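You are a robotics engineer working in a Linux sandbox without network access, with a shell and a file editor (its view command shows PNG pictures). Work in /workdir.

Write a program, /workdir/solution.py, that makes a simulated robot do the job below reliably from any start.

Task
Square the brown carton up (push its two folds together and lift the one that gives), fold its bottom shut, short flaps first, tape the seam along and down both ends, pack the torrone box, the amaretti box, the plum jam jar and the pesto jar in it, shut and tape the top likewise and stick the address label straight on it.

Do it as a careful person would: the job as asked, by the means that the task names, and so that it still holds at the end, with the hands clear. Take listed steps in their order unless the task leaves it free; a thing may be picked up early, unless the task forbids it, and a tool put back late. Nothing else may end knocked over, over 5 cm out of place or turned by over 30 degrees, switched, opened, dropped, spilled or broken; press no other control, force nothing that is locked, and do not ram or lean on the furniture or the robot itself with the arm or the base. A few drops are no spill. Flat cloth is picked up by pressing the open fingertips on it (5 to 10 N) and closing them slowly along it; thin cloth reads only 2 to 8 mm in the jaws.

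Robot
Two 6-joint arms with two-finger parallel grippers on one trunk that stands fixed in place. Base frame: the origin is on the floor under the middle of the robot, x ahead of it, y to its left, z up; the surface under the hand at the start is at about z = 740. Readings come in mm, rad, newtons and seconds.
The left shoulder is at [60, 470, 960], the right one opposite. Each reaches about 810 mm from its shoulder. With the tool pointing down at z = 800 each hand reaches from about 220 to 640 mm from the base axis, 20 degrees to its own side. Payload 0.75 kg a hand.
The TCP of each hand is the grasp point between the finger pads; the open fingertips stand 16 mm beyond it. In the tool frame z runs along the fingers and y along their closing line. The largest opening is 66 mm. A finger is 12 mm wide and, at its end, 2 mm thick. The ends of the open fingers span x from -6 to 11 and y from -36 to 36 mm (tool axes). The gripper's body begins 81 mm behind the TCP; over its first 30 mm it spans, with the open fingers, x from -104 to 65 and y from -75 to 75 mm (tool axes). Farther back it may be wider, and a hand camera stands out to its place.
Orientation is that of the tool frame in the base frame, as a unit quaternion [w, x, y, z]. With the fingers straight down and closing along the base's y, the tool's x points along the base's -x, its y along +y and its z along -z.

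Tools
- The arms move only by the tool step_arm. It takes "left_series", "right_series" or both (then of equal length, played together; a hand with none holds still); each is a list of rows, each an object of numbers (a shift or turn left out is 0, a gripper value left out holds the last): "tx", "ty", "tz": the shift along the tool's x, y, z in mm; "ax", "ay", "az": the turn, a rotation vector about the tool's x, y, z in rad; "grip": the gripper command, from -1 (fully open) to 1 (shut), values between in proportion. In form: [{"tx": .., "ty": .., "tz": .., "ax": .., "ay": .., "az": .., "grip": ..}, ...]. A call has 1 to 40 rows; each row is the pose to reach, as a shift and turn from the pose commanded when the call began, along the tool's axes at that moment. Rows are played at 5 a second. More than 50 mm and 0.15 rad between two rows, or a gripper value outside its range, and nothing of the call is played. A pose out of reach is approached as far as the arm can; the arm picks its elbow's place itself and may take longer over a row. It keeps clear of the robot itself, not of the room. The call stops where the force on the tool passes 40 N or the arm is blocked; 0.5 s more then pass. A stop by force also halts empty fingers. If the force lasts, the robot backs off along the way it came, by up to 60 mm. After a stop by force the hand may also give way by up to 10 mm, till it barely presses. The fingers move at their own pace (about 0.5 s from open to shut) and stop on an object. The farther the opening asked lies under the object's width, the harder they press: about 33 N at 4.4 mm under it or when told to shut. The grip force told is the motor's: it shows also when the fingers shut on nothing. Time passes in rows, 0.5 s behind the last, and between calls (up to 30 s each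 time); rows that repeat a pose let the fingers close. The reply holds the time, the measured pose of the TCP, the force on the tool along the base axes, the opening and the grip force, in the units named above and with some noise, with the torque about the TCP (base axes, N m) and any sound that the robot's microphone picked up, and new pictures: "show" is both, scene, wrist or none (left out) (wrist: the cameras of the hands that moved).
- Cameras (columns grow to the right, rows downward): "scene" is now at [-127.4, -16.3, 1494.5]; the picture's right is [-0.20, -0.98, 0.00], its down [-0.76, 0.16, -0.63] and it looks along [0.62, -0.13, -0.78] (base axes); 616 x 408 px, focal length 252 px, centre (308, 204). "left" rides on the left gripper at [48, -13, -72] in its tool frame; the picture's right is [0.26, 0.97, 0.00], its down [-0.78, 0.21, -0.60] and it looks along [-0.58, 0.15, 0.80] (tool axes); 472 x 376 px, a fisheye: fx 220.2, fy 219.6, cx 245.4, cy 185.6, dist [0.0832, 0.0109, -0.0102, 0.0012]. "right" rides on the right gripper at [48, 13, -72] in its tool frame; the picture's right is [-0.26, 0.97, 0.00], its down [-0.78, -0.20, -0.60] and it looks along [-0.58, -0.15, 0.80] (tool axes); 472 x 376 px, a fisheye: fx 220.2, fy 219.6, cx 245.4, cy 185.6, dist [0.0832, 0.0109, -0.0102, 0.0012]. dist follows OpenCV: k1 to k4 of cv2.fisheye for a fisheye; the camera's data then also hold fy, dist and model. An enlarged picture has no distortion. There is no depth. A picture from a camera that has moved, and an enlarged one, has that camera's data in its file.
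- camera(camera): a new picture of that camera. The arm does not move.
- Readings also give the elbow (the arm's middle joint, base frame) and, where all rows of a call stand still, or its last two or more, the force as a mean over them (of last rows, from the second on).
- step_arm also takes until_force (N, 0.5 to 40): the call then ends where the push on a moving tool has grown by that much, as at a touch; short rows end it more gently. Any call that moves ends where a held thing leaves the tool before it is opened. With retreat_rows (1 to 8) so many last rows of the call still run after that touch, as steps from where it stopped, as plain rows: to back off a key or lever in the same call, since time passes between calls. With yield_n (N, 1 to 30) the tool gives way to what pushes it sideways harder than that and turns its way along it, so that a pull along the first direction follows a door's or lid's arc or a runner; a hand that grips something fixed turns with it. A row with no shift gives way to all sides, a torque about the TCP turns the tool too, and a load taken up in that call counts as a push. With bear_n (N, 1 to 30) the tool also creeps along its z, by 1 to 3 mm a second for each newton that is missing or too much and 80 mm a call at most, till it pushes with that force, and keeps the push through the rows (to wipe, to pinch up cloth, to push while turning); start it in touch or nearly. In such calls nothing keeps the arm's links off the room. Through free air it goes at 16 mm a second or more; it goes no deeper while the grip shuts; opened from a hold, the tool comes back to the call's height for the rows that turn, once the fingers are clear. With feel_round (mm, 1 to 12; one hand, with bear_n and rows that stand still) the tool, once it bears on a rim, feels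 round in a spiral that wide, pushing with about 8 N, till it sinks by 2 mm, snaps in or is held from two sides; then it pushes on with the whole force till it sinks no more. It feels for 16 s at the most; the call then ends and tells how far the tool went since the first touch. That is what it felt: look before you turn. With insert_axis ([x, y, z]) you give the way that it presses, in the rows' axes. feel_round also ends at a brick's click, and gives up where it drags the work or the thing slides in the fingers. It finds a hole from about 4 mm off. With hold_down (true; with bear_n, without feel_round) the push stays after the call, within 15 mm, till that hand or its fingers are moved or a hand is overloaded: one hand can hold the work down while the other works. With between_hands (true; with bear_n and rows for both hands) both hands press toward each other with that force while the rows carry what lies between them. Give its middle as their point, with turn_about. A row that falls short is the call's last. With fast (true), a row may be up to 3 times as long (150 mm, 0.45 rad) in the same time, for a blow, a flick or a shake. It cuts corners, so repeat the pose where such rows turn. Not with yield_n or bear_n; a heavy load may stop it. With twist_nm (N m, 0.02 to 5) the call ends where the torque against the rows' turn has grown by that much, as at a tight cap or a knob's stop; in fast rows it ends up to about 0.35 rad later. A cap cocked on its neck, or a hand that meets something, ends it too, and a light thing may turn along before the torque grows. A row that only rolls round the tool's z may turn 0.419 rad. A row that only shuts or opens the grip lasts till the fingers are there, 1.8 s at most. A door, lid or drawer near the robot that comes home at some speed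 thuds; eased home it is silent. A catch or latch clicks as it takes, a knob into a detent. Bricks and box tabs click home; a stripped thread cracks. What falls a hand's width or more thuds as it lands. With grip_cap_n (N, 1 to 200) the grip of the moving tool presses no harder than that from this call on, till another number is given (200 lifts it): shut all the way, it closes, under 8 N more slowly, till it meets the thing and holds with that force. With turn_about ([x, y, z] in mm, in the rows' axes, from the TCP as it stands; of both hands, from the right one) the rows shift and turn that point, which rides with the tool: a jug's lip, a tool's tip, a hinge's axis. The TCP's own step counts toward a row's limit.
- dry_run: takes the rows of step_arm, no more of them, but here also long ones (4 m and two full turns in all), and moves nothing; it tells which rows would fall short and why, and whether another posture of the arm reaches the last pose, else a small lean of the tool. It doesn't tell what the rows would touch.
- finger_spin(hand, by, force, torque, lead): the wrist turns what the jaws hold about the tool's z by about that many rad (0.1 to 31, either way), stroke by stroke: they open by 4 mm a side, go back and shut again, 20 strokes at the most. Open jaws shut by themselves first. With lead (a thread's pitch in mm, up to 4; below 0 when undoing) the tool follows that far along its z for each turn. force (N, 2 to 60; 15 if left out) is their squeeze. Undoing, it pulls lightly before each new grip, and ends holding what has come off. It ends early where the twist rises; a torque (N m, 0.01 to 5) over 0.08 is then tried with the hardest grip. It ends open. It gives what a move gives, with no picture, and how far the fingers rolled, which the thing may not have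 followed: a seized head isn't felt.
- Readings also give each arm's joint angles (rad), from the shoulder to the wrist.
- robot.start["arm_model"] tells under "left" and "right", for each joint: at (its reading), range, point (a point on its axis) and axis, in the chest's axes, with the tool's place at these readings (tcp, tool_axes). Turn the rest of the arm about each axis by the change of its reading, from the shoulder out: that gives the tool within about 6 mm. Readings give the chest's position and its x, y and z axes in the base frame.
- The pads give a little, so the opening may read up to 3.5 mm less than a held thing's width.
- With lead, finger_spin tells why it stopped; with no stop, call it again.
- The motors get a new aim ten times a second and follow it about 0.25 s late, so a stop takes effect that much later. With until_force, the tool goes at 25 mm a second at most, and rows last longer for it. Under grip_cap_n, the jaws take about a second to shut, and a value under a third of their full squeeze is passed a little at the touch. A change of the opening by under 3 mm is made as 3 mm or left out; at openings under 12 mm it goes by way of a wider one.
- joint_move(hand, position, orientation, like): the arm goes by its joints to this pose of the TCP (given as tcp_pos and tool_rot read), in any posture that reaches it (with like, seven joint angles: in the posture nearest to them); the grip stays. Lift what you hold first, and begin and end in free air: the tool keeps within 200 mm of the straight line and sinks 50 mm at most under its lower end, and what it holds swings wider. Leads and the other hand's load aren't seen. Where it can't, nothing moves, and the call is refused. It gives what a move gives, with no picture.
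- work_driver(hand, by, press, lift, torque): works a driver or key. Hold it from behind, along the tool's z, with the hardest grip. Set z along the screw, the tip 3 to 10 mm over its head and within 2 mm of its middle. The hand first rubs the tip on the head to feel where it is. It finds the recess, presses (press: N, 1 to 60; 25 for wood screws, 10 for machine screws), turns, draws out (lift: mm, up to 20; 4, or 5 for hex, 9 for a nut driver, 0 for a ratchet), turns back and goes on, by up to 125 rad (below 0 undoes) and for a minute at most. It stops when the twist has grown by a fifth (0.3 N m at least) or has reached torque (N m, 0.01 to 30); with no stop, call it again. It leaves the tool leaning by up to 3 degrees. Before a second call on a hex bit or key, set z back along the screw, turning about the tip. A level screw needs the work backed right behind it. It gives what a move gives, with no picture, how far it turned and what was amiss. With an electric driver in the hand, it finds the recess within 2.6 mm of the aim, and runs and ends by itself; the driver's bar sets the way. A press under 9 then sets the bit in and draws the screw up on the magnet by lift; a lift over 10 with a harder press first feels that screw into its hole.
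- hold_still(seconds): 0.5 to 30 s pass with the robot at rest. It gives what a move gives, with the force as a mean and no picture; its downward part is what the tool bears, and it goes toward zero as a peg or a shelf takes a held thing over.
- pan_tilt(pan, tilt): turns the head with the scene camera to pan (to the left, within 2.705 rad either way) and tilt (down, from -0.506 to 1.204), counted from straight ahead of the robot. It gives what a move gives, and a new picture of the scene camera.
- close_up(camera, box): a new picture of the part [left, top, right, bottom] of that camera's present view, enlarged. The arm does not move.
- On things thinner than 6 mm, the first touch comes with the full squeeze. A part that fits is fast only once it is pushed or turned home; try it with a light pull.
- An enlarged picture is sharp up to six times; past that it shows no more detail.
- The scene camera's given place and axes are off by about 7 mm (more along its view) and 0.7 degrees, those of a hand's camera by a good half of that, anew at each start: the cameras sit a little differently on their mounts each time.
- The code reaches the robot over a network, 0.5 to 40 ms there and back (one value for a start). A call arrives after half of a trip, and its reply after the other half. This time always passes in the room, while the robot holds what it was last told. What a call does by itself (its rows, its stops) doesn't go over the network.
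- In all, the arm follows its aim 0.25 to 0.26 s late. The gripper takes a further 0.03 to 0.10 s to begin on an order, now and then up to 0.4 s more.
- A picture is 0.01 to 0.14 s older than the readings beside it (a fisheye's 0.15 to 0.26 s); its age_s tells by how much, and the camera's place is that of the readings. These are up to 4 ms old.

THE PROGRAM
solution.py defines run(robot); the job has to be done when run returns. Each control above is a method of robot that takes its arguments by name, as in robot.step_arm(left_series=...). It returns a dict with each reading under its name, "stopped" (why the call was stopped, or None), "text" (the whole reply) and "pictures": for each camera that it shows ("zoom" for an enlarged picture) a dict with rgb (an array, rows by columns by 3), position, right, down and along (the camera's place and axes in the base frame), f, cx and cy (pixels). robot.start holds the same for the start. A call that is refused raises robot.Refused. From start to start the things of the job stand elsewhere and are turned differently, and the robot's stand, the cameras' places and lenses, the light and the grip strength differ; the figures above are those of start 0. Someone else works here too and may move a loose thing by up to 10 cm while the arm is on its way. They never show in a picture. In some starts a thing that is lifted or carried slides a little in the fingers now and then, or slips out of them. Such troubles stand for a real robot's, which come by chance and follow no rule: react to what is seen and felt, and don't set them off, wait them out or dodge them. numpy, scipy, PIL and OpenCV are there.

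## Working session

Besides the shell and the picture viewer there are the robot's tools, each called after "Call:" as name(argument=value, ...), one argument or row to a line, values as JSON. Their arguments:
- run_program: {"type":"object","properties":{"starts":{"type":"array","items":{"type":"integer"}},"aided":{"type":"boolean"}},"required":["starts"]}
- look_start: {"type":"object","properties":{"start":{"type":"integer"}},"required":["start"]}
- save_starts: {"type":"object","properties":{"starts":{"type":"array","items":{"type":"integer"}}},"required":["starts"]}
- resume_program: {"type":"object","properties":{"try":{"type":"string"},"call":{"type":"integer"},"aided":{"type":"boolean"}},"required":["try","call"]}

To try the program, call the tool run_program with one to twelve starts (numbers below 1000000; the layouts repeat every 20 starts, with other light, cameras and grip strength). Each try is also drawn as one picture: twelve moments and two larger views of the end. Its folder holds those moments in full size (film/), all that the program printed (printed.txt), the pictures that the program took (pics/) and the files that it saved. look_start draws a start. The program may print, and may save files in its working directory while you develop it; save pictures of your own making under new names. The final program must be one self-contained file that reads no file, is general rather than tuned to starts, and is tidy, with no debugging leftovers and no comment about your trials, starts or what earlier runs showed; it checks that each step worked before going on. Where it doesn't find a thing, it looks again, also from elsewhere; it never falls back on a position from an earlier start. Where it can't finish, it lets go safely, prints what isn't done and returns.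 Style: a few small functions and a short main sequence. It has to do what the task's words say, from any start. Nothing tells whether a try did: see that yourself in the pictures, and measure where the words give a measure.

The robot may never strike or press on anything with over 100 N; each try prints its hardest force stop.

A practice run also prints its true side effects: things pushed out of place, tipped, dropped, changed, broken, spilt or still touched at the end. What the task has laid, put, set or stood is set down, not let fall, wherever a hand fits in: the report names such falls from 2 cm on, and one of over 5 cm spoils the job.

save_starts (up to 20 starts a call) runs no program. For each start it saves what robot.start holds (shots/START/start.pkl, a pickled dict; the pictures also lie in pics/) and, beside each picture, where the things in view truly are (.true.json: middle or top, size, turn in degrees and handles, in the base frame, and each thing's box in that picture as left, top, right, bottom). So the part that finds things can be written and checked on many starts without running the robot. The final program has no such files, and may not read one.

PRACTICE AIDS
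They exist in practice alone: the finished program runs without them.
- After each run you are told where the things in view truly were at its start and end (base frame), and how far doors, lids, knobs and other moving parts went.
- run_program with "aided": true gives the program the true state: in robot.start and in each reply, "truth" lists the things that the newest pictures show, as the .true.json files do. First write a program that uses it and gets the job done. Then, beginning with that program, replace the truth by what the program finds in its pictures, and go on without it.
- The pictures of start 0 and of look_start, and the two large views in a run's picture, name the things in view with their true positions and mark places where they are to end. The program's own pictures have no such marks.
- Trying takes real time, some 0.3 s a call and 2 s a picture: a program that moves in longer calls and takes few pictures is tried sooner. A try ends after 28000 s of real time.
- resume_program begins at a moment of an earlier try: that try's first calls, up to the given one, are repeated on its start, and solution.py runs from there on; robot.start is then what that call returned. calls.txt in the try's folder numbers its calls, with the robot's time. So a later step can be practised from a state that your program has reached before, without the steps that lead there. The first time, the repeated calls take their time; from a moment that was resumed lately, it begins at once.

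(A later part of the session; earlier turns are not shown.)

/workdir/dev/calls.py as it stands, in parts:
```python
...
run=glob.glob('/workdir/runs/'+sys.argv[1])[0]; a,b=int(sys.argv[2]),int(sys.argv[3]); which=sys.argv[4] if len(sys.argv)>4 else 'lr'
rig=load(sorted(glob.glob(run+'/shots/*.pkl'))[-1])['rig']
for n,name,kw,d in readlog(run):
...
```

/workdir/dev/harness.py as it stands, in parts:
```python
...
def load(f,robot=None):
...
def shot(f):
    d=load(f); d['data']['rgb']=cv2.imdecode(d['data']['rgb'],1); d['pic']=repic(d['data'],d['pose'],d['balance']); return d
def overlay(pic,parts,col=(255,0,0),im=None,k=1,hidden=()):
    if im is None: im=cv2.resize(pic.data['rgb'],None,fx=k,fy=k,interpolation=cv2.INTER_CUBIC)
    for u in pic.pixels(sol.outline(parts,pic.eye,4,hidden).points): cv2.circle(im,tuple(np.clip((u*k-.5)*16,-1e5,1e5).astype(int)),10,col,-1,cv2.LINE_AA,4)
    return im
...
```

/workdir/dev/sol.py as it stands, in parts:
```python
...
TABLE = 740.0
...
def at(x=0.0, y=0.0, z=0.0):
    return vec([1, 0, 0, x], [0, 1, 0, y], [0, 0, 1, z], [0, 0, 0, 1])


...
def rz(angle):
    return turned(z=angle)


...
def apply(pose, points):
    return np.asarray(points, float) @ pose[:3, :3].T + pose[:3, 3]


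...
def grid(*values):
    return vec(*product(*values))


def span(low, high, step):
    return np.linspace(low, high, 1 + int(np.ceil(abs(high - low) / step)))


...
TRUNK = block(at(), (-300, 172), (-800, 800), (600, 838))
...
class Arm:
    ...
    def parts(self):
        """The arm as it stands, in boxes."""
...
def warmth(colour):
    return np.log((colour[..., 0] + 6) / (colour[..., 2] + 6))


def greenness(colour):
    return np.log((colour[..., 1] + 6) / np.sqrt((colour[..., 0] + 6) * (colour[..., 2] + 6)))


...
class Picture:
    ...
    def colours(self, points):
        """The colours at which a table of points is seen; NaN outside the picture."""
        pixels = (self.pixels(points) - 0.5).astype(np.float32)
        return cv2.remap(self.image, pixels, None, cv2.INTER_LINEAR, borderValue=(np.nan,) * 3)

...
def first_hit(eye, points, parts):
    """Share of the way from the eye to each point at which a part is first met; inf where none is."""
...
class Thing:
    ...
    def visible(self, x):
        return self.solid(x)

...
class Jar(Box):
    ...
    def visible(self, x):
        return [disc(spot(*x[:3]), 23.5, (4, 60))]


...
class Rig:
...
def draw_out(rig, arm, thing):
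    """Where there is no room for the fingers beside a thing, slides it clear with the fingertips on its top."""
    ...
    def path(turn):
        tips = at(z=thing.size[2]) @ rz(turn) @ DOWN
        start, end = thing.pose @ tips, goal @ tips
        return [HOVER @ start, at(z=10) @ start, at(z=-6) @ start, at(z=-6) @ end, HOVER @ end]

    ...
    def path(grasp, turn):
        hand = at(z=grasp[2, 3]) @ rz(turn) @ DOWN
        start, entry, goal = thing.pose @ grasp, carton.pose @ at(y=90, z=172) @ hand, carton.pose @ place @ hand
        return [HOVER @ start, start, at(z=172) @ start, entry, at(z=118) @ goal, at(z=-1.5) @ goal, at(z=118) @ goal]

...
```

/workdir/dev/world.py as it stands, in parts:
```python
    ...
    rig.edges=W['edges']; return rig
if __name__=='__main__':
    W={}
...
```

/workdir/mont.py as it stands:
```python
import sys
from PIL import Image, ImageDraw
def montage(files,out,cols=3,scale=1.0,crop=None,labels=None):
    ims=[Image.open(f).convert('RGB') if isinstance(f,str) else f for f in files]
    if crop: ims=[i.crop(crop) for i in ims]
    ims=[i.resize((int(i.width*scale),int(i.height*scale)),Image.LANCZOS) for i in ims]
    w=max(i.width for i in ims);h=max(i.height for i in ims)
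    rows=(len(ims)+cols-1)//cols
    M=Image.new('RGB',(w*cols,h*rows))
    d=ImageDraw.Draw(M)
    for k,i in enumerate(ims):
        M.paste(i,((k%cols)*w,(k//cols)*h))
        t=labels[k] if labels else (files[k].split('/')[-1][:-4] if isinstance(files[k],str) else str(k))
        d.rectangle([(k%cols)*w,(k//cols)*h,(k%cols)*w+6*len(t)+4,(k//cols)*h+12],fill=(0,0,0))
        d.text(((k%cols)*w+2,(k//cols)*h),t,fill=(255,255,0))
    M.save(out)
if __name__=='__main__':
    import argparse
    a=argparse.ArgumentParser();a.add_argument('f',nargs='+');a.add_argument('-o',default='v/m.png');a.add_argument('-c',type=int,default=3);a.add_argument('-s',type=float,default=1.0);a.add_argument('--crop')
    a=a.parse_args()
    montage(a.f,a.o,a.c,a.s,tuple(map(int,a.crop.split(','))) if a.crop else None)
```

Call:
run_program(
  starts=[0,1,2,3,4,5,7,8],
  aided=true,
)

```text
start 0: the program ran to its end; ended at 474 s after 371 calls; force stops 1, the hardest at 40 N; side effects: none; picture: runs/084_start0/film.png
truly, at the start (base frame, mm): brown carton middle [357.0, -122.0, 742.0], turned -78.0 degrees; torrone box middle [370.0, 230.0, 755.0], turned 90.0 degrees; brown carton inside top [309.0, -133.0, 823.0], turned -78.0 degrees; amaretti box middle [451.0, 140.0, 758.0], turned 88.0 degrees; plum jam jar middle [285.0, 119.0, 770.0], turned -88.0 degrees; pesto jar middle [268.0, 240.0, 770.0], turned -101.0 degrees; address label middle [580.0, 196.0, 815.0], turned -70.0 degrees; brown carton left wall middle [350.0, -88.0, 748.0], turned to 2.0 degrees (shut 90.0, open 0.0); brown carton left bottom flap middle [260.0, -107.0, 748.0], turned to 0.0 degrees (shut 90.0, open 0.0); brown carton left top flap middle [440.0, -68.0, 748.0],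 turned to 0.0 degrees (shut 90.0, open 0.0); brown carton front bottom flap middle [263.0, -143.0, 742.0], turned to 0.0 degrees (shut 90.0, open 0.0); brown carton front top flap middle [451.0, -101.0, 742.0], turned to 0.0 degrees (shut 90.0, open 0.0); brown carton back wall middle [392.0, -278.0, 751.0], turned to 178.0 degrees (shut 90.0, open 0.0); brown carton back bottom flap middle [297.0, -299.0, 751.0], turned to 0.0 degrees (shut 90.0, open 0.0); brown carton back top flap middle [486.0, -258.0, 751.0], turned to 0.0 degrees (shut 90.0, open 0.0); label feeder middle [604.0, 205.0, 777.0], turned -70.0 degrees
truly, at the end (base frame, mm): brown carton middle [320.0, -172.0, 742.0], turned -90.0 degrees; torrone box middle [585.0, 461.0, 755.0], turned -180.0 degrees; brown carton inside top [271.0, -172.0, 823.0], turned -90.0 degrees; amaretti box middle [463.0, 458.0, 758.0], turned -90.0 degrees; plum jam jar middle [285.0, 459.0, 770.0], turned -88.0 degrees; pesto jar middle [377.0, 459.0, 770.0], turned -100.0 degrees; address label middle [580.0, 196.0, 815.0], turned -70.0 degrees; brown carton right wall middle [320.0, -366.0, 755.0], turned to 9.4 degrees (shut 90.0, open 0.0); brown carton back wall middle [320.0, -330.0, 772.0], turned to 170.6 degrees (shut 90.0, open 0.0); brown carton right bottom flap middle [227.0, -366.0, 755.0], turned to -0.0 degrees (shut 90.0, open 0.0); brown carton back bottom flap middle [224.0, -330.0, 772.0], turned to 0.0 degrees (shut 90.0, open 0.0); brown carton back top flap middle [416.0, -330.0, 772.0], turned to 0.0 degrees (shut 90.0, open 0.0); red tape gun middle [516.0, -538.0, 769.0], turned 15.0 degrees; brown carton left wall middle [320.0, -135.0, 759.0], turned to 9.4 degrees (shut 90.0, open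 0.0); label feeder middle [604.0, 205.0, 777.0], turned -70.0 degrees; brown carton left bottom flap middle [228.0, -135.0, 759.0], turned to 0.0 degrees (shut 90.0, open 0.0)
truly, parts that move: brown carton left wall turns from 90 (shut) to 0 (open) degrees: 2 at the start, 2 to 89.3 on the way, 9.4 at the end; brown carton left bottom flap turns from 90 (shut) to 0 (open) degrees: 0 at the start, 0 to 0 on the way, 0 at the end; brown carton left top flap turns from 90 (shut) to 0 (open) degrees: 0 at the start, 0 to 0 on the way, 0 at the end; brown carton front bottom flap turns from 90 (shut) to 0 (open) degrees: 0 at the start, 0 to 0.2 on the way, 0.2 at the end; brown carton front top flap turns from 90 (shut) to 0 (open) degrees: 0 at the start, 0 to 0.3 on the way, 0.3 at the end; brown carton back wall turns from 90 (shut) to 0 (open) degrees: 178 at the start, 90.7 to 178 on the way, 170.6 at the end; brown carton back bottom flap turns from 90 (shut) to 0 (open) degrees: 0 at the start, 0 to 0 on the way, 0 at the end; brown carton back top flap turns from 90 (shut) to 0 (open) degrees: 0 at the start, 0 to 0 on the way, 0 at the end

start 1: the program ran to its end; ended at 570 s after 458 calls; force stops 1, the hardest at 44 N; side effects: gift jam broken; gift pesto broken; gift carton front bottom is still touched; gift jam was dropped, not set down; gift pesto was dropped, not set down; plum jam jar was let fall 6074 cm into its place; picture: runs/084_start1/film.png
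truly, at the start (base frame, mm): brown carton middle [468.0, -93.0, 742.0], turned -92.0 degrees; torrone box middle [485.0, 149.0, 755.0], turned 35.0 degrees; brown carton inside top [419.0, -91.0, 823.0], turned -92.0 degrees; amaretti box middle [477.0, 274.0, 758.0], turned -5.0 degrees; plum jam jar middle [339.0, 110.0, 770.0], turned -73.0 degrees; pesto jar middle [298.0, 189.0, 770.0], turned -90.0 degrees; address label middle [620.0, 188.0, 815.0], turned -74.0 degrees; brown carton left bottom flap middle [377.0, -54.0, 748.0], turned to 0.0 degrees (shut 90.0, open 0.0); brown carton front bottom flap middle [372.0, -89.0, 742.0], turned to 0.0 degrees (shut 90.0, open 0.0); brown carton back bottom flap middle [365.0, -248.0, 751.0], turned to 0.0 degrees (shut 90.0, open 0.0); brown carton left wall middle [470.0, -58.0, 748.0], turned to 2.0 degrees (shut 90.0, open 0.0); label feeder middle [645.0, 195.0, 777.0], turned -74.0 degrees; brown carton back wall middle [461.0, -253.0, 751.0], turned to 178.0 degrees (shut 90.0, open 0.0); brown carton left top flap middle [562.0, -62.0, 748.0], turned to 0.0 degrees (shut 90.0, open 0.0); brown carton front top flap middle [565.0, -97.0, 742.0], turned to 0.0 degrees (shut 90.0, open 0.0); brown carton back top flap middle [558.0, -257.0, 751.0], turned to 0.0 degrees (shut 90.0, open 0.0)
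truly, at the end (base frame, mm): brown carton middle [338.0, 482.0, 915.0], turned 1.0 degrees; torrone box middle [582.0, 455.0, 755.0], turned 0.0 degrees; brown carton inside top [377.0, 559.0, 956.0], turned 1.0 degrees; amaretti box middle [514.0, 360.0, 758.0], turned -72.0 degrees; plum jam jar middle [7993.0, 6897.0, -59971.0], turned -177.0 degrees; pesto jar middle [8003.0, 5885.0, -60026.0], turned 168.0 degrees; address label middle [620.0, 188.0, 815.0], turned -74.0 degrees; brown carton front bottom flap middle [406.0, 475.0, 984.0], turned to 1.7 degrees (shut 90.0, open 0.0); brown carton left bottom flap middle [326.0, 556.0, 1008.0], turned to 92.1 degrees (shut 90.0, open 0.0); brown carton left wall middle [262.0, 562.0, 1001.0], turned to 87.6 degrees (shut 90.0, open 0.0); brown carton back bottom flap middle [418.0, 632.0, 990.0], turned to 7.0 degrees (shut 90.0, open 0.0); brown carton right bottom flap middle [432.0, 562.0, 899.0], turned to 95.5 degrees (shut 90.0, open 0.0); brown carton back wall middle [351.0, 645.0, 922.0], turned to 92.4 degrees (shut 90.0, open 0.0); brown carton front top flap middle [271.0, 485.0, 847.0], turned to -6.0 degrees (shut 90.0, open 0.0); brown carton left top flap middle [197.0, 569.0, 936.0], turned to 0.2 degrees (shut 90.0, open 0.0); red tape gun middle [496.0, -562.0, 769.0], turned 14.0 degrees
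truly, parts that move: brown carton left bottom flap turns from 90 (shut) to 0 (open) degrees: 0 at the start, 0 to 152.6 on the way, 92.1 at the end; brown carton front bottom flap turns from 90 (shut) to 0 (open) degrees: 0 at the start, -0.7 to 44.7 on the way, 1.7 at the end; brown carton back bottom flap turns from 90 (shut) to 0 (open) degrees: 0 at the start, 0 to 14.6 on the way, 7 at the end; brown carton left wall turns from 90 (shut) to 0 (open) degrees: 2 at the start, 2 to 135 on the way, 87.6 at the end; brown carton back wall turns from 90 (shut) to 0 (open) degrees: 178 at the start, 45 to 178 on the way, 92.4 at the end; brown carton left top flap turns from 90 (shut) to 0 (open) degrees: 0 at the start, -0.6 to 1.7 on the way, 0.2 at the end; brown carton front top flap turns from 90 (shut) to 0 (open) degrees: 0 at the start, -11.5 to 1.4 on the way, -6 at the end; brown carton back top flap turns from 90 (shut) to 0 (open) degrees: 0 at the start, -2.1 to 1.7 on the way, 1.2 at the end

start 2: the program ran to its end; ended at 1094 s after 760 calls; force stops 0; side effects: none; picture: runs/084_start2/film.png
truly, at the start (base frame, mm): brown carton middle [387.0, -164.0, 742.0], turned -61.0 degrees; torrone box middle [315.0, 50.0, 755.0], turned -90.0 degrees; brown carton inside top [343.0, -187.0, 823.0], turned -61.0 degrees; amaretti box middle [397.0, 77.0, 758.0], turned -88.0 degrees; plum jam jar middle [237.0, -7.0, 770.0], turned 7.0 degrees; pesto jar middle [225.0, 67.0, 770.0], turned -88.0 degrees; address label middle [498.0, 108.0, 815.0], turned -82.0 degrees; label feeder middle [524.0, 111.0, 777.0], turned -82.0 degrees; brown carton left bottom flap middle [289.0, -177.0, 748.0], turned to 0.0 degrees (shut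 90.0, open 0.0); brown carton left wall middle [370.0, -133.0, 748.0], turned to 2.0 degrees (shut 90.0, open 0.0); brown carton left top flap middle [451.0, -89.0, 748.0], turned to 0.0 degrees (shut 90.0, open 0.0); brown carton front bottom flap middle [302.0, -210.0, 742.0], turned to 0.0 degrees (shut 90.0, open 0.0); brown carton front top flap middle [471.0, -117.0, 742.0], turned to 0.0 degrees (shut 90.0, open 0.0); brown carton back bottom flap middle [379.0, -350.0, 751.0], turned to 0.0 degrees (shut 90.0, open 0.0); brown carton back wall middle [464.0, -304.0, 751.0], turned to 178.0 degrees (shut 90.0, open 0.0); brown carton back top flap middle [548.0, -258.0, 751.0], turned to 0.0 degrees (shut 90.0, open 0.0)
truly, at the end (base frame, mm): brown carton middle [403.0, -152.0, 797.0], turned -57.0 degrees; pesto jar middle [304.0, -209.0, 773.0], turned -55.0 degrees; address label middle [369.0, -176.0, 855.0], turned -147.0 degrees; brown carton right top flap middle [377.0, -263.0, 848.0], turned to 92.3 degrees (shut 90.0, open 0.0); red tape gun middle [457.0, -547.0, 769.0], turned 30.0 degrees; brown carton right wall middle [400.0, -297.0, 797.0], turned to 87.7 degrees (shut 90.0, open 0.0); brown carton back top flap middle [304.0, -224.0, 853.0], turned to 90.2 degrees (shut 90.0, open 0.0); brown carton front top flap middle [369.0, -174.0, 853.0], turned to 90.3 degrees (shut 90.0, open 0.0); brown carton back wall middle [270.0, -246.0, 797.0], turned to 92.3 degrees (shut 90.0, open 0.0); brown carton left top flap middle [296.0, -134.0, 849.0], turned to 90.0 degrees (shut 90.0, open 0.0)
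truly, parts that move: brown carton left bottom flap turns from 90 (shut) to 0 (open) degrees: 0 at the start, 0 to 157.4 on the way, 89.7 at the end; brown carton left wall turns from 90 (shut) to 0 (open) degrees: 2 at the start, 2 to 135 on the way, 87.7 at the end; brown carton left top flap turns from 90 (shut) to 0 (open) degrees: 0 at the start, -110.9 to 143.6 on the way, 90 at the end; brown carton front bottom flap turns from 90 (shut) to 0 (open) degrees: 0 at the start, -1.1 to 90.5 on the way, 90 at the end; brown carton front top flap turns from 90 (shut) to 0 (open) degrees: 0 at the start, -106.7 to 90.3 on the way, 90.3 at the end; brown carton back bottom flap turns from 90 (shut) to 0 (open) degrees: 0 at the start, -0.9 to 90.4 on the way, 90 at the end; brown carton back wall turns from 90 (shut) to 0 (open) degrees: 178 at the start, 45 to 178 on the way, 92.3 at the end; brown carton back top flap turns from 90 (shut) to 0 (open) degrees: 0 at the start, -103.6 to 90.4 on the way, 90.2 at the end

start 3: the program ran to its end; ended at 714 s after 523 calls; force stops 0; side effects: gift nougat is still touched; picture: runs/084_start3/film.png
truly, at the start (base frame, mm): brown carton middle [383.0, -190.0, 742.0], turned -107.0 degrees; torrone box middle [313.0, 33.0, 755.0], turned 51.0 degrees; brown carton inside top [336.0, -176.0, 823.0], turned -107.0 degrees; amaretti box middle [447.0, 56.0, 758.0], turned -80.0 degrees; plum jam jar middle [270.0, 156.0, 770.0], turned 31.0 degrees; pesto jar middle [434.0, 205.0, 770.0], turned 59.0 degrees; address label middle [558.0, 45.0, 815.0], turned -97.0 degrees; brown carton left bottom flap middle [305.0, -130.0, 748.0], turned to 0.0 degrees (shut 90.0, open 0.0); brown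 carton left wall middle [393.0, -156.0, 748.0], turned to 2.0 degrees (shut 90.0, open 0.0); brown carton front bottom flap middle [291.0, -162.0, 742.0], turned to 0.0 degrees (shut 90.0, open 0.0); brown carton left top flap middle [482.0, -183.0, 748.0], turned to 0.0 degrees (shut 90.0, open 0.0); brown carton front top flap middle [475.0, -218.0, 742.0], turned to 0.0 degrees (shut 90.0, open 0.0); brown carton back bottom flap middle [244.0, -315.0, 751.0], turned to 0.0 degrees (shut 90.0, open 0.0); brown carton back wall middle [337.0, -343.0, 751.0], turned to 178.0 degrees (shut 90.0, open 0.0); label feeder middle [584.0, 42.0, 777.0], turned -97.0 degrees; brown carton back top flap middle [429.0, -371.0, 751.0], turned to 0.0 degrees (shut 90.0, open 0.0)
truly, at the end (base frame, mm): brown carton middle [418.0, 24.0, 797.0], turned -86.0 degrees; torrone box middle [340.0, -38.0, 878.0], turned 4.0 degrees; brown carton inside top [336.0, 18.0, 748.0], turned -86.0 degrees; amaretti box middle [430.0, 386.0, 758.0], turned 0.0 degrees; plum jam jar middle [582.0, 312.0, 770.0], turned 31.0 degrees; pesto jar middle [250.0, 385.0, 770.0], turned 58.0 degrees; address label middle [558.0, 45.0, 815.0], turned -97.0 degrees; brown carton right top flap middle [350.0, -139.0, 866.0], turned to -66.0 degrees (shut 90.0, open 0.0); brown carton right wall middle [345.0, -102.0, 797.0], turned to 87.6 degrees (shut 90.0, open 0.0); brown carton back top flap middle [219.0, 3.0, 872.0], turned to -61.7 degrees (shut 90.0, open 0.0); brown carton front top flap middle [453.0, 27.0, 872.0], turned to -62.2 degrees (shut 90.0, open 0.0); brown carton back wall middle [255.0, 5.0, 797.0], turned to 92.4 degrees (shut 90.0, open 0.0); brown carton right bottom flap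 middle [341.0, -61.0, 747.0], turned to 92.2 degrees (shut 90.0, open 0.0); brown carton back bottom flap middle [296.0, 8.0, 742.0], turned to 90.3 degrees (shut 90.0, open 0.0); brown carton front bottom flap middle [377.0, 21.0, 742.0], turned to 90.2 degrees (shut 90.0, open 0.0); brown carton left wall middle [327.0, 131.0, 797.0], turned to 87.6 degrees (shut 90.0, open 0.0)
truly, parts that move: brown carton left bottom flap turns from 90 (shut) to 0 (open) degrees: 0 at the start, 0 to 156.5 on the way, 91.7 at the end; brown carton left wall turns from 90 (shut) to 0 (open) degrees: 2 at the start, 2 to 135 on the way, 87.6 at the end; brown carton front bottom flap turns from 90 (shut) to 0 (open) degrees: 0 at the start, -0.9 to 90.4 on the way, 90.2 at the end; brown carton left top flap turns from 90 (shut) to 0 (open) degrees: 0 at the start, -111.7 to 0 on the way, -66.7 at the end; brown carton front top flap turns from 90 (shut) to 0 (open) degrees: 0 at the start, -105.1 to 1.2 on the way, -62.2 at the end; brown carton back bottom flap turns from 90 (shut) to 0 (open) degrees: 0 at the start, -0.8 to 90.4 on the way, 90.3 at the end; brown carton back wall turns from 90 (shut) to 0 (open) degrees: 178 at the start, 45 to 178 on the way, 92.4 at the end; brown carton back top flap turns from 90 (shut) to 0 (open) degrees: 0 at the start, -103.7 to 1.4 on the way, -61.7 at the end

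start 4: the program ran to its end; ended at 169 s after 176 calls; force stops 0; side effects: torrone box was let fall 4 cm into its place; picture: runs/084_start4/film.png
truly, at the start (base frame, mm): brown carton middle [345.0, -70.0, 742.0], turned -90.0 degrees; torrone box middle [310.0, 145.0, 755.0], turned -89.0 degrees; brown carton inside top [295.0, -70.0, 823.0], turned -90.0 degrees; amaretti box middle [393.0, 140.0, 758.0], turned -89.0 degrees; plum jam jar middle [227.0, 105.0, 770.0], turned -90.0 degrees; pesto jar middle [364.0, 256.0, 770.0], turned -9.0 degrees; address label middle [505.0, 140.0, 815.0], turned -90.0 degrees; brown carton left wall middle [345.0, -35.0, 748.0], turned to 2.0 degrees (shut 90.0, open 0.0); brown carton back wall middle [345.0, -230.0, 751.0], turned to 178.0 degrees (shut 90.0, open 0.0); brown carton front bottom flap middle [249.0, -70.0, 742.0], turned to 0.0 degrees (shut 90.0, open 0.0); brown carton left bottom flap middle [253.0, -35.0, 748.0], turned to 0.0 degrees (shut 90.0, open 0.0); brown carton back bottom flap middle [249.0, -230.0, 751.0], turned to 0.0 degrees (shut 90.0, open 0.0); brown carton front top flap middle [441.0, -70.0, 742.0], turned to 0.0 degrees (shut 90.0, open 0.0); brown carton left top flap middle [437.0, -35.0, 748.0], turned to 0.0 degrees (shut 90.0, open 0.0); brown carton back top flap middle [441.0, -230.0, 751.0], turned to 0.0 degrees (shut 90.0, open 0.0); label feeder middle [531.0, 140.0, 777.0], turned -90.0 degrees
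truly, at the end (base frame, mm): brown carton middle [345.0, -70.0, 742.0], turned -90.0 degrees; torrone box middle [310.0, 144.0, 755.0], turned -89.0 degrees; brown carton inside top [295.0, -70.0, 823.0], turned -90.0 degrees; amaretti box middle [393.0, 140.0, 758.0], turned -89.0 degrees; plum jam jar middle [227.0, 105.0, 770.0], turned -90.0 degrees; pesto jar middle [364.0, 256.0, 770.0], turned -9.0 degrees; address label middle [505.0, 140.0, 815.0], turned -90.0 degrees; brown carton left wall middle [345.0, -35.0, 748.0], turned to 2.0 degrees (shut 90.0, open 0.0); brown carton left bottom flap middle [253.0, -35.0, 748.0], turned to 0.0 degrees (shut 90.0, open 0.0); label feeder middle [531.0, 140.0, 777.0], turned -90.0 degrees; brown carton left top flap middle [437.0, -35.0, 748.0], turned to 0.0 degrees (shut 90.0, open 0.0); brown carton front bottom flap middle [249.0, -70.0, 742.0], turned to 0.0 degrees (shut 90.0, open 0.0); brown carton front top flap middle [441.0, -70.0, 742.0], turned to 0.0 degrees (shut 90.0, open 0.0); red tape gun middle [460.0, -558.0, 769.0], turned 15.0 degrees; brown carton right top flap middle [437.0, -265.0, 745.0], turned to -0.0 degrees (shut 90.0, open 0.0); brown carton right wall middle [345.0, -265.0, 745.0], turned to 2.0 degrees (shut 90.0, open 0.0)
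truly, parts that move: brown carton left wall turns from 90 (shut) to 0 (open) degrees: 2 at the start, 2 to 2 on the way, 2 at the end; brown carton back wall turns from 90 (shut) to 0 (open) degrees: 178 at the start, 178 to 178 on the way, 178 at the end; brown carton front bottom flap turns from 90 (shut) to 0 (open) degrees: 0 at the start, 0 to 0 on the way, 0 at the end; brown carton left bottom flap turns from 90 (shut) to 0 (open) degrees: 0 at the start, 0 to 0 on the way, 0 at the end; brown carton back bottom flap turns from 90 (shut) to 0 (open) degrees: 0 at the start, 0 to 0 on the way, 0 at the end; brown carton front top flap turns from 90 (shut) to 0 (open) degrees: 0 at the start, 0 to 0 on the way, 0 at the end; brown carton left top flap turns from 90 (shut) to 0 (open) degrees: 0 at the start, 0 to 0 on the way, 0 at the end; brown carton back top flap turns from 90 (shut) to 0 (open) degrees: 0 at the start, 0 to 0 on the way, 0 at the end

start 5: the program ran to its end; ended at 416 s after 409 calls; force stops 0; side effects: none; picture: runs/084_start5/film.png
truly, at the start (base frame, mm): brown carton middle [360.0, -98.0, 742.0], turned -73.0 degrees; torrone box middle [411.0, 310.0, 755.0], turned -157.0 degrees; brown carton inside top [312.0, -112.0, 823.0], turned -73.0 degrees; amaretti box middle [520.0, 127.0, 758.0], turned -88.0 degrees; plum jam jar middle [419.0, 104.0, 770.0], turned 80.0 degrees; pesto jar middle [322.0, 118.0, 770.0], turned 150.0 degrees; address label middle [607.0, 115.0, 815.0], turned -98.0 degrees; brown carton left bottom flap middle [261.0, -91.0, 748.0], turned to 0.0 degrees (shut 90.0, open 0.0); brown carton front bottom flap middle [267.0, -126.0, 742.0], turned to 0.0 degrees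 (shut 90.0, open 0.0); brown carton left wall middle [350.0, -64.0, 748.0], turned to 2.0 degrees (shut 90.0, open 0.0); brown carton left top flap middle [438.0, -38.0, 748.0], turned to 0.0 degrees (shut 90.0, open 0.0); brown carton back bottom flap middle [313.0, -279.0, 751.0], turned to 0.0 degrees (shut 90.0, open 0.0); brown carton back wall middle [405.0, -251.0, 751.0], turned to 178.0 degrees (shut 90.0, open 0.0); label feeder middle [632.0, 112.0, 777.0], turned -98.0 degrees; brown carton front top flap middle [452.0, -71.0, 742.0], turned to 0.0 degrees (shut 90.0, open 0.0); brown carton back top flap middle [498.0, -224.0, 751.0], turned to 0.0 degrees (shut 90.0, open 0.0)
truly, at the end (base frame, mm): brown carton middle [360.0, -98.0, 742.0], turned -73.0 degrees; torrone box middle [411.0, 310.0, 755.0], turned -157.0 degrees; brown carton inside top [312.0, -112.0, 823.0], turned -73.0 degrees; amaretti box middle [520.0, 127.0, 758.0], turned -88.0 degrees; plum jam jar middle [419.0, 104.0, 770.0], turned 80.0 degrees; pesto jar middle [322.0, 118.0, 770.0], turned 150.0 degrees; address label middle [607.0, 115.0, 815.0], turned -98.0 degrees; red tape gun middle [524.0, -436.0, 769.0], turned 13.0 degrees; brown carton right bottom flap middle [327.0, -311.0, 745.0], turned to -0.0 degrees (shut 90.0, open 0.0); brown carton back bottom flap middle [313.0, -279.0, 751.0], turned to 0.0 degrees (shut 90.0, open 0.0); brown carton back wall middle [405.0, -251.0, 751.0], turned to 178.0 degrees (shut 90.0, open 0.0); brown carton back top flap middle [498.0, -224.0, 751.0], turned to 0.0 degrees (shut 90.0, open 0.0)
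truly, parts that move: brown carton left bottom flap turns from 90 (shut) to 0 (open) degrees: 0 at the start, 0 to 0 on the way, 0 at the end; brown carton front bottom flap turns from 90 (shut) to 0 (open) degrees: 0 at the start, 0 to 0 on the way, 0 at the end; brown carton left wall turns from 90 (shut) to 0 (open) degrees: 2 at the start, 2 to 2 on the way, 2 at the end; brown carton left top flap turns from 90 (shut) to 0 (open) degrees: 0 at the start, 0 to 0 on the way, 0 at the end; brown carton back bottom flap turns from 90 (shut) to 0 (open) degrees: 0 at the start, 0 to 0 on the way, 0 at the end; brown carton back wall turns from 90 (shut) to 0 (open) degrees: 178 at the start, 178 to 178 on the way, 178 at the end; brown carton front top flap turns from 90 (shut) to 0 (open) degrees: 0 at the start, 0 to 0 on the way, 0 at the end; brown carton back top flap turns from 90 (shut) to 0 (open) degrees: 0 at the start, 0 to 0 on the way, 0 at the end

start 7: the program ran to its end; ended at 146 s after 159 calls; force stops 0; side effects: none; picture: runs/084_start7/film.png
truly, at the start (base frame, mm): brown carton middle [445.0, -120.0, 742.0], turned -90.0 degrees; torrone box middle [485.0, 195.0, 755.0], turned 174.0 degrees; brown carton inside top [395.0, -120.0, 823.0], turned -90.0 degrees; amaretti box middle [493.0, 90.0, 758.0], turned -89.0 degrees; plum jam jar middle [405.0, 52.0, 770.0], turned 145.0 degrees; pesto jar middle [337.0, 182.0, 770.0], turned -23.0 degrees; address label middle [605.0, 90.0, 815.0], turned -90.0 degrees; brown carton left bottom flap middle [353.0, -85.0, 748.0], turned to 0.0 degrees (shut 90.0, open 0.0); brown carton left wall middle [445.0, -85.0, 748.0], turned to 2.0 degrees (shut 90.0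, open 0.0); brown carton front bottom flap middle [349.0, -120.0, 742.0], turned to 0.0 degrees (shut 90.0, open 0.0); label feeder middle [631.0, 90.0, 777.0], turned -90.0 degrees; brown carton back bottom flap middle [349.0, -280.0, 751.0], turned to 0.0 degrees (shut 90.0, open 0.0); brown carton left top flap middle [537.0, -85.0, 748.0], turned to 0.0 degrees (shut 90.0, open 0.0); brown carton front top flap middle [541.0, -120.0, 742.0], turned to 0.0 degrees (shut 90.0, open 0.0); brown carton back wall middle [445.0, -280.0, 751.0], turned to 178.0 degrees (shut 90.0, open 0.0)
truly, at the end (base frame, mm): brown carton middle [445.0, -120.0, 742.0], turned -90.0 degrees; torrone box middle [485.0, 195.0, 755.0], turned 174.0 degrees; brown carton inside top [395.0, -120.0, 823.0], turned -90.0 degrees; amaretti box middle [493.0, 90.0, 758.0], turned -89.0 degrees; plum jam jar middle [405.0, 52.0, 770.0], turned 145.0 degrees; pesto jar middle [337.0, 182.0, 770.0], turned -23.0 degrees; address label middle [605.0, 90.0, 815.0], turned -90.0 degrees; red tape gun middle [521.0, -559.0, 769.0], turned 15.0 degrees; brown carton right bottom flap middle [353.0, -315.0, 745.0], turned to -0.0 degrees (shut 90.0, open 0.0); brown carton back wall middle [445.0, -280.0, 751.0], turned to 178.0 degrees (shut 90.0, open 0.0); brown carton back bottom flap middle [349.0, -280.0, 751.0], turned to 0.0 degrees (shut 90.0, open 0.0); brown carton back top flap middle [541.0, -280.0, 751.0], turned to 0.0 degrees (shut 90.0, open 0.0)
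truly, parts that move: brown carton left bottom flap turns from 90 (shut) to 0 (open) degrees: 0 at the start, 0 to 0 on the way, 0 at the end; brown carton left wall turns from 90 (shut) to 0 (open) degrees: 2 at the start, 2 to 2 on the way, 2 at the end; brown carton front bottom flap turns from 90 (shut) to 0 (open) degrees: 0 at the start, 0 to 0 on the way, 0 at the end; brown carton back bottom flap turns from 90 (shut) to 0 (open) degrees: 0 at the start, 0 to 0 on the way, 0 at the end; brown carton left top flap turns from 90 (shut) to 0 (open) degrees: 0 at the start, 0 to 0 on the way, 0 at the end; brown carton front top flap turns from 90 (shut) to 0 (open) degrees: 0 at the start, 0 to 0 on the way, 0 at the end; brown carton back wall turns from 90 (shut) to 0 (open) degrees: 178 at the start, 178 to 178 on the way, 178 at the end; brown carton back top flap turns from 90 (shut) to 0 (open) degrees: 0 at the start, 0 to 0 on the way, 0 at the end

start 8: the program ran to its end; ended at 234 s after 254 calls; force stops 1, the hardest at 46 N; side effects: gift pesto is still touched; gift pesto was dropped, not set down; pesto jar was let fall 7 cm into its place; picture: runs/084_start8/film.png
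truly, at the start (base frame, mm): brown carton middle [345.0, -170.0, 742.0], turned -90.0 degrees; torrone box middle [272.0, 0.0, 755.0], turned -12.0 degrees; brown carton inside top [295.0, -170.0, 823.0], turned -90.0 degrees; amaretti box middle [393.0, 40.0, 758.0], turned -89.0 degrees; plum jam jar middle [376.0, 163.0, 770.0], turned -15.0 degrees; pesto jar middle [238.0, 108.0, 770.0], turned -164.0 degrees; address label middle [505.0, 40.0, 815.0], turned -90.0 degrees; brown carton left wall middle [345.0, -135.0, 748.0], turned to 2.0 degrees (shut 90.0, open 0.0); brown carton left top flap middle [437.0, -135.0, 748.0], turned to 0.0 degrees (shut 90.0, open 0.0); brown carton front top flap middle [441.0, -170.0, 742.0], turned to 0.0 degrees (shut 90.0, open 0.0); brown carton back wall middle [345.0, -330.0, 751.0], turned to 178.0 degrees (shut 90.0, open 0.0); brown carton left bottom flap middle [253.0, -135.0, 748.0], turned to 0.0 degrees (shut 90.0, open 0.0); brown carton back top flap middle [441.0, -330.0, 751.0], turned to 0.0 degrees (shut 90.0, open 0.0); brown carton front bottom flap middle [249.0, -170.0, 742.0], turned to 0.0 degrees (shut 90.0, open 0.0); brown carton back bottom flap middle [249.0, -330.0, 751.0], turned to 0.0 degrees (shut 90.0, open 0.0); label feeder middle [531.0, 40.0, 777.0], turned -90.0 degrees
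truly, at the end (base frame, mm): brown carton middle [345.0, -170.0, 742.0], turned -90.0 degrees; torrone box middle [574.0, 404.0, 755.0], turned 1.0 degrees; brown carton inside top [295.0, -170.0, 823.0], turned -90.0 degrees; amaretti box middle [427.0, 389.0, 758.0], turned 1.0 degrees; plum jam jar middle [376.0, 163.0, 770.0], turned -15.0 degrees; pesto jar middle [235.0, 172.0, 766.0], turned -179.0 degrees; address label middle [505.0, 40.0, 815.0], turned -90.0 degrees; brown carton left bottom flap middle [253.0, -135.0, 748.0], turned to 0.0 degrees (shut 90.0, open 0.0); brown carton back top flap middle [441.0, -330.0, 751.0], turned to 0.0 degrees (shut 90.0, open 0.0); brown carton back wall middle [345.0, -330.0, 751.0], turned to 178.0 degrees (shut 90.0, open 0.0); red tape gun middle [436.0, -653.0, 769.0], turned 15.0 degrees; brown carton left wall middle [345.0, -135.0, 748.0], turned to 2.0 degrees (shut 90.0, open 0.0); label feeder middle [531.0, 40.0, 777.0], turned -90.0 degrees; brown carton front bottom flap middle [249.0, -170.0, 742.0], turned to 0.0 degrees (shut 90.0, open 0.0); brown carton back bottom flap middle [249.0, -330.0, 751.0], turned to 0.0 degrees (shut 90.0, open 0.0); brown carton left top flap middle [437.0, -135.0, 748.0], turned to 0.0 degrees (shut 90.0, open 0.0)
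truly, parts that move: brown carton left wall turns from 90 (shut) to 0 (open) degrees: 2 at the start, 2 to 2 on the way, 2 at the end; brown carton left top flap turns from 90 (shut) to 0 (open) degrees: 0 at the start, 0 to 0 on the way, 0 at the end; brown carton front top flap turns from 90 (shut) to 0 (open) degrees: 0 at the start, 0 to 0 on the way, 0 at the end; brown carton back wall turns from 90 (shut) to 0 (open) degrees: 178 at the start, 178 to 178 on the way, 178 at the end; brown carton left bottom flap turns from 90 (shut) to 0 (open) degrees: 0 at the start, 0 to 0 on the way, 0 at the end; brown carton back top flap turns from 90 (shut) to 0 (open) degrees: 0 at the start, 0 to 0 on the way, 0 at the end; brown carton front bottom flap turns from 90 (shut) to 0 (open) degrees: 0 at the start, 0 to 0 on the way, 0 at the end; brown carton back bottom flap turns from 90 (shut) to 0 (open) degrees: 0 at the start, 0 to 0 on the way, 0 at the end
```

```bash
cd /workdir; cat > brief.sh <<'EOF'
#!/bin/bash
# brief.sh [run] : only troubles and the last step reached
cd /workdir/runs; N=${1:-$(ls | sort | tail -1 | cut -c1-3)}; for d in ${N}_*; do echo "# $d $(grep '^==' $d/say.txt | tail -1)"; grep -v '^==' $d/say.txt | grep "${2:-RETRY\|FAIL\|!!}" | cut -c1-${3:-170}; done
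EOF
chmod +x brief.sh; ./brief.sh
```

```text
# 084_start0 == 2 call 239 t 230 real 210
  !! stopped 273 stopped in row 5 (left hand): the force on the tool passed its limit a
   RETRY 273 'a move was stopped (stopped in row 5 (left hand): the force on the tool passed its limit at square_up:1195 overbend:1175 play:774 recover:788
   RETRY 295 'the walls fall back') square_up:1197
   RETRY 316 'the walls fall back') square_up:1197
FAIL 3 Trouble('the walls fall back') call 370 @insist:1791 square_up:1197 check:25
# 084_start1 == 6 call 327 t 404 real 369
  !! stopped 259 stopped in row 14 (right hand): the force on the tool passed its limit
   RETRY 259 'a move was stopped (stopped in row 14 (right hand): the force on the tool passed its limit  square_up:1195 overbend:1176 play:774 recover:788
  !! stopped 277 stopped in row 4 (right hand): the held thing left the tool; the comma
   RETRY 408 'a hand is held up') tape_seam:1693 reach:798
  !! refused 418 joint_move it found no way there; nothing moved
   RETRY 430 'the carton is not to be seen') tape_seam:1674 shift_carton:1263 find:964
   RETRY 443 'the carton is not to be seen') tape_seam:1674 shift_carton:1263 find:964
FAIL 7 Trouble('the carton is not to be seen') call 456 @insist:1791 tape_seam:1674 shift_carton:1263 find:964 check:25
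# 084_start2 == 19 call 760 t 1094 real 1219
# 084_start3 == 9 call 505 t 694 real 674
   RETRY 373 'the tape gun was moved') tape_seam:1675 take_gun:1617 take:1398
   RETRY 522 'a hand is held up') pack:1522 carry:1418 reach:798
FAIL 10 Trouble('the left arm cannot follow its path') call 522 @insist:1790 g:59 back_off:1777 put_back:1430 play:768 plan:289 check:25
# 084_start4 == 0 call 110 t 103 real 100
   RETRY 137 'the torrone box was moved') make_room:1506 set_aside:1501 move_to:1440 carry:1415 take:1398
  !! stopped 154 stopped in row 5 (left hand): the held thing left the tool; the comman
   RETRY 154 'a move was stopped (stopped in row 5 (left hand): the held thing left the tool; the command make_room:1506 set_aside:1501 move_to:1440 carry:1417 play:774 r
   RETRY 165 'the torrone box was moved') make_room:1506 set_aside:1501 move_to:1440 carry:1415 take:1398
FAIL 1 Trouble('the torrone box was moved') call 175 @insist:1791 make_room:1506 set_aside:1501 move_to:1440 carry:1415 take:1398 check:25
# 084_start5 
   RETRY 104 'the amaretti box is not to be seen') survey:1061 find:964
   RETRY 205 'the amaretti box is not to be seen') survey:1061 find:964
   RETRY 308 'the amaretti box is not to be seen') survey:1061 find:964
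FAIL 0 Trouble('the amaretti box is not to be seen') call 408 @insist:1791 survey:1061 find:964 check:25
# 084_start7 == 0 call 116 t 107 real 106
   RETRY 140 'there is no room for the fingers beside the amaretti box') make_room:1506 set_aside:1498 draw_out:1466
   RETRY 146 'there is no room for the fingers beside the amaretti box') make_room:1506 set_aside:1498 draw_out:1466
   RETRY 152 'there is no room for the fingers beside the amaretti box') make_room:1506 set_aside:1498 draw_out:1466
FAIL 1 Trouble('there is no room for the fingers beside the amaretti box') call 158 @insist:1791 make_room:1506 set_aside:1498 draw_out:1466 check:25
# 084_start8 == 0 call 108 t 96 real 94
   RETRY 135 'the torrone box was moved') make_room:1506 set_aside:1501 move_to:1440 carry:1415 take:1398
   RETRY 175 'a hand is held up') make_room:1506 set_aside:1501 move_to:1440 carry:1415 take:1401 reach:798
  !! stopped 224 stopped in row 1 (left hand): the held thing left the tool; the comman
   RETRY 224 'a move was stopped (stopped in row 1 (left hand): the held thing left the tool; the command make_room:1506 set_aside:1501 move_to:1440 carry:1418 reach:796 
  !! stopped 253 stopped in row 1 (left hand): the force on the tool passed its limit a
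FAIL 1 Trouble('a move was stopped (stopped in row 1 (left hand): the force on the tool passed it call 253 @insist:1791 make_room:1506 set_aside:1501 move_to:1440 carry:1
```

```bash
cd /workdir
grep -v '^==' runs/084_start4/say.txt | cut -c1-110 | head -20; echo; grep -v '^==' runs/084_start5/say.txt | head -8| cut -c1-110; cat > dev/ov.py <<'EOF'
"""ov.py cols scale RUN:N[:thing].. : shots with the outline of the things as believed before the picture -> v/a.png"""
import sys; sys.path[:0]=['/workdir/dev','/workdir']
from harness import *
from mont import montage
from PIL import Image
ims=[]
for a in sys.argv[3:]:
    run,n,*w=a.split(':'); d=shot(glob.glob(f'/workdir/runs/{run}*/shots/{int(n):04d}.pkl')[0]); rig=d['rig']; im=d['data']['rgb'].copy()
    for th in (rig.carton,rig.gun,rig.label,*rig.goods):
        if th.x is not None and any(th.name.startswith(k) for k in w): overlay(d['pic'],th.visible(th.x),im=im)
    ims.append(Image.fromarray(im))
montage(ims,'/workdir/v/a.png',int(sys.argv[1]),float(sys.argv[2]),labels=sys.argv[3:])
EOF
ls runs/084_start4/shots | tail -14 | tr '\n' ' '; ls runs/084_start5/shots | sed -n 34,46p | tr '\n' ' '
```

```text
   RETRY 137 'the torrone box was moved') make_room:1506 set_aside:1501 move_to:1440 carry:1415 take:1398
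  !! stopped 154 stopped in row 5 (left hand): the held thing left the tool; the comman
   RETRY 154 'a move was stopped (stopped in row 5 (left hand): the held thing left the tool; the command make
   RETRY 165 'the torrone box was moved') make_room:1506 set_aside:1501 move_to:1440 carry:1415 take:1398
FAIL 1 Trouble('the torrone box was moved') call 175 @insist:1791 make_room:1506 set_aside:1501 move_to:1440 c

   100 head amarett MISS 0.37 [475 105 -6]  
   103 head amarett MISS 0.33 [455 105 -6]  
   RETRY 104 'the amaretti box is not to be seen') survey:1061 find:964
   201 head amarett MISS 0.37 [475 105 -6]  
   204 head amarett MISS 0.33 [455 105 -6]  
   RETRY 205 'the amaretti box is not to be seen') survey:1061 find:964
   304 head amarett MISS 0.36 [475 105 -6]  
   307 head amarett MISS 0.33 [455 105 -6]  
0132.pkl 0133.pkl 0137.pkl 0142.pkl 0143.pkl 0147.pkl 0150.pkl 0160.pkl 0161.pkl 0165.pkl 0170.pkl 0171.pkl 0175.pkl 0176.pkl 0093.pkl 0094.pkl 0095.pkl 0096.pkl 0097.pkl 0098.pkl 0099.pkl 0100.pkl 0101.pkl 0102.pkl 0103.pkl 0104.pkl 0109.pkl 
```

```bash
cd /workdir; python3 dev/ov.py 3 0.75 084_start4:133:t 084_start4:137:t 084_start4:147:t 084_start4:150:t 084_start5:100 084_start7:$(ls runs/084_start7/shots | tail -2 | head -1 | sed 's/.pkl//;s/^0*//'):a:t:l:p
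```

```text
(no output)
```

View /workdir/v/a.png

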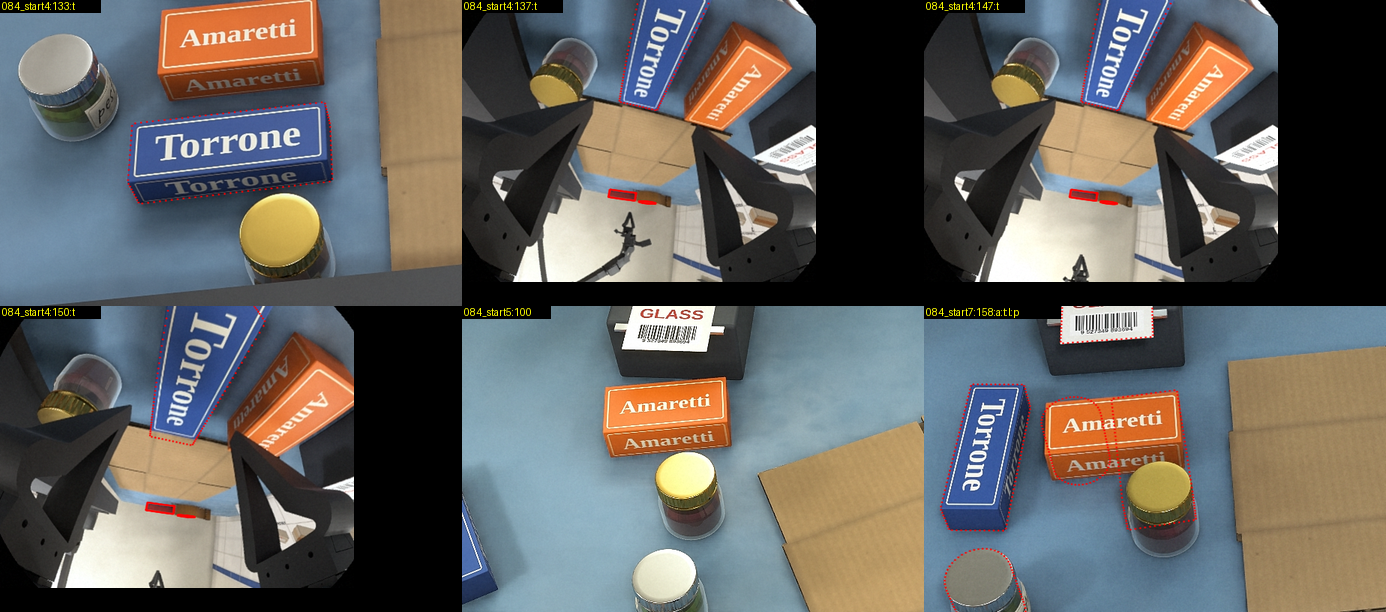

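```bash
cd /workdir; cat > dev/goodsdata.py <<'EOF'
"""collects pictures with the true places of the goods (in the program's frame, roughly)"""
import sys; sys.path.insert(0,'/workdir/dev')
from harness import *
from sol import *
def data(pat=('056*','084*','082*','080*')):
    for p in pat:
      for run in sorted(glob.glob('/workdir/runs/'+p)):
        for f in sorted(glob.glob(run+'/shots/*.pkl')):
            d=load(f); rig=d['rig']
            if not rig.head_errors.any() or not any(g.name in d['T'] for g in rig.goods): continue
            d=shot(f); d['f']=f; d['kind']='hand' if d['data'].get('model')=='fisheye' else 'over' if d['data']['f']<300 else 'zoom'; yield d
if __name__=='__main__':
    S={}
    for d in data():
        for g in d['rig'].goods:
            t=d['T'].get(g.name)
            if not t or t['centre'][2]>775 or d['rig'].carton.stance!='flat': continue
            P=at(*t['centre'][:2],TABLE+g.size[2])@rz(t['yaw']); pts=apply(P,grid(span(-.3,.3,.1)*g.size[0],span(-.25,.25,.1)*g.size[1],[0]))
            if (first_hit(d['pic'].eye,pts,[TRUNK,*d['rig'].left.parts(),*d['rig'].right.parts()])<1).any() or (d['kind']=='hand' and norm(pts[0]-d['pic'].eye)>260): continue
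            c=d['pic'].colours(pts[None])[0]
            if not np.isfinite(c).all(): continue
            w=warmth(c); k=np.argsort(w)[{'t':len(w)//5,'a':-len(w)//5}.get(g.name[0],len(w)//2)]
            S.setdefault((g.name[:4],d['kind']=='hand'),[]).append([w[k],greenness(c[k]),*c[k]])
    np.set_printoptions(precision=2)
    for k,v in sorted(S.items()): print(k,len(v),*[np.percentile(v,p,0) for p in(1,10,50,90,99)],sep=' ')
EOF
time python3 dev/goodsdata.py | sed 's/  */ /g'
```

```text
('amar', False) 154 [ 0.47 -0.01 214.17 105.15 33.3 ] [ 0.68 0.01 222.26 109.95 35.58] [ 1.26 0.07 233.76 125.31 59.79] [ 1.76 0.14 248.63 175.3 117.17] [ 1.83 0.21 256.26 190.64 136.31]
('amar', True) 23 [ 0.88 -0.05 194.2 89.6 31.33] [ 0.91 -0.01 205.34 99.33 43.24] [ 1.27 0.04 240.17 137.43 61.91] [ 1.5 0.08 251.18 157.49 95.14] [ 1.72 0.12 258.96 165.74 97.68]
('pest', False) 142 [ -0.14 -0.01 108.67 109.02 103.04] [ -0.02 0.02 138.09 129.88 113.07] [ 0.06 0.03 196.03 201.27 193.2 ] [ 0.19 0.04 244.58 250.81 247.12] [ 0.2 0.06 249.55 258.31 268.92]
('pest', True) 30 [-0.09 -0.02 86.71 81.74 76.11] [ -0.02 -0.01 128.28 123.95 112.99] [ 0.1 0.02 165.09 161.5 150.63] [ 0.15 0.04 232.89 235.56 239.88] [ 0.17 0.04 240.45 246.23 260.96]
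('plum', False) 152 [ -0.01 0.03 169.16 131.36 58. ] [ 0.13 0.08 179.05 141.98 70.62] [ 0.76 0.28 231.69 215.33 108.02] [ 0.92 0.31 250. 255.67 219.57] [ 1.01 0.31 251.27 258.05 250.19]
('plum', True) 21 [ 0.41 0.17 106.68 83.39 34.07] [ 0.83 0.21 133.86 103.44 42.82] [ 0.98 0.29 158.02 128.22 57.79] [ 1.05 0.3 217.55 187.24 90.58] [ 1.07 0.3 236.72 230.21 156.75]
('torr', False) 146 [ -0.87 -0.1 59.85 88.06 143.29] [ -0.83 -0.09 63.65 90.67 147.51] [ -0.64 -0.07 87.34 110.4 165.18] [ -0.47 -0.04 123.32 159.21 211.8 ] [ -0.41 -0.03 137.7 163.1 223.97]
('torr', True) 26 [ -0.9 -0.1 46.23 63.6 103.9 ] [ -0.89 -0.09 50.92 74.43 128.51] [ -0.76 -0.08 78.34 106.93 171.52] [ -0.69 -0.07 98.31 134.16 207.98] [ -0.66 -0.06 118.5 154.77 234.67]
real	0m10.188s
user	0m9.535s
sys	0m0.557s
```

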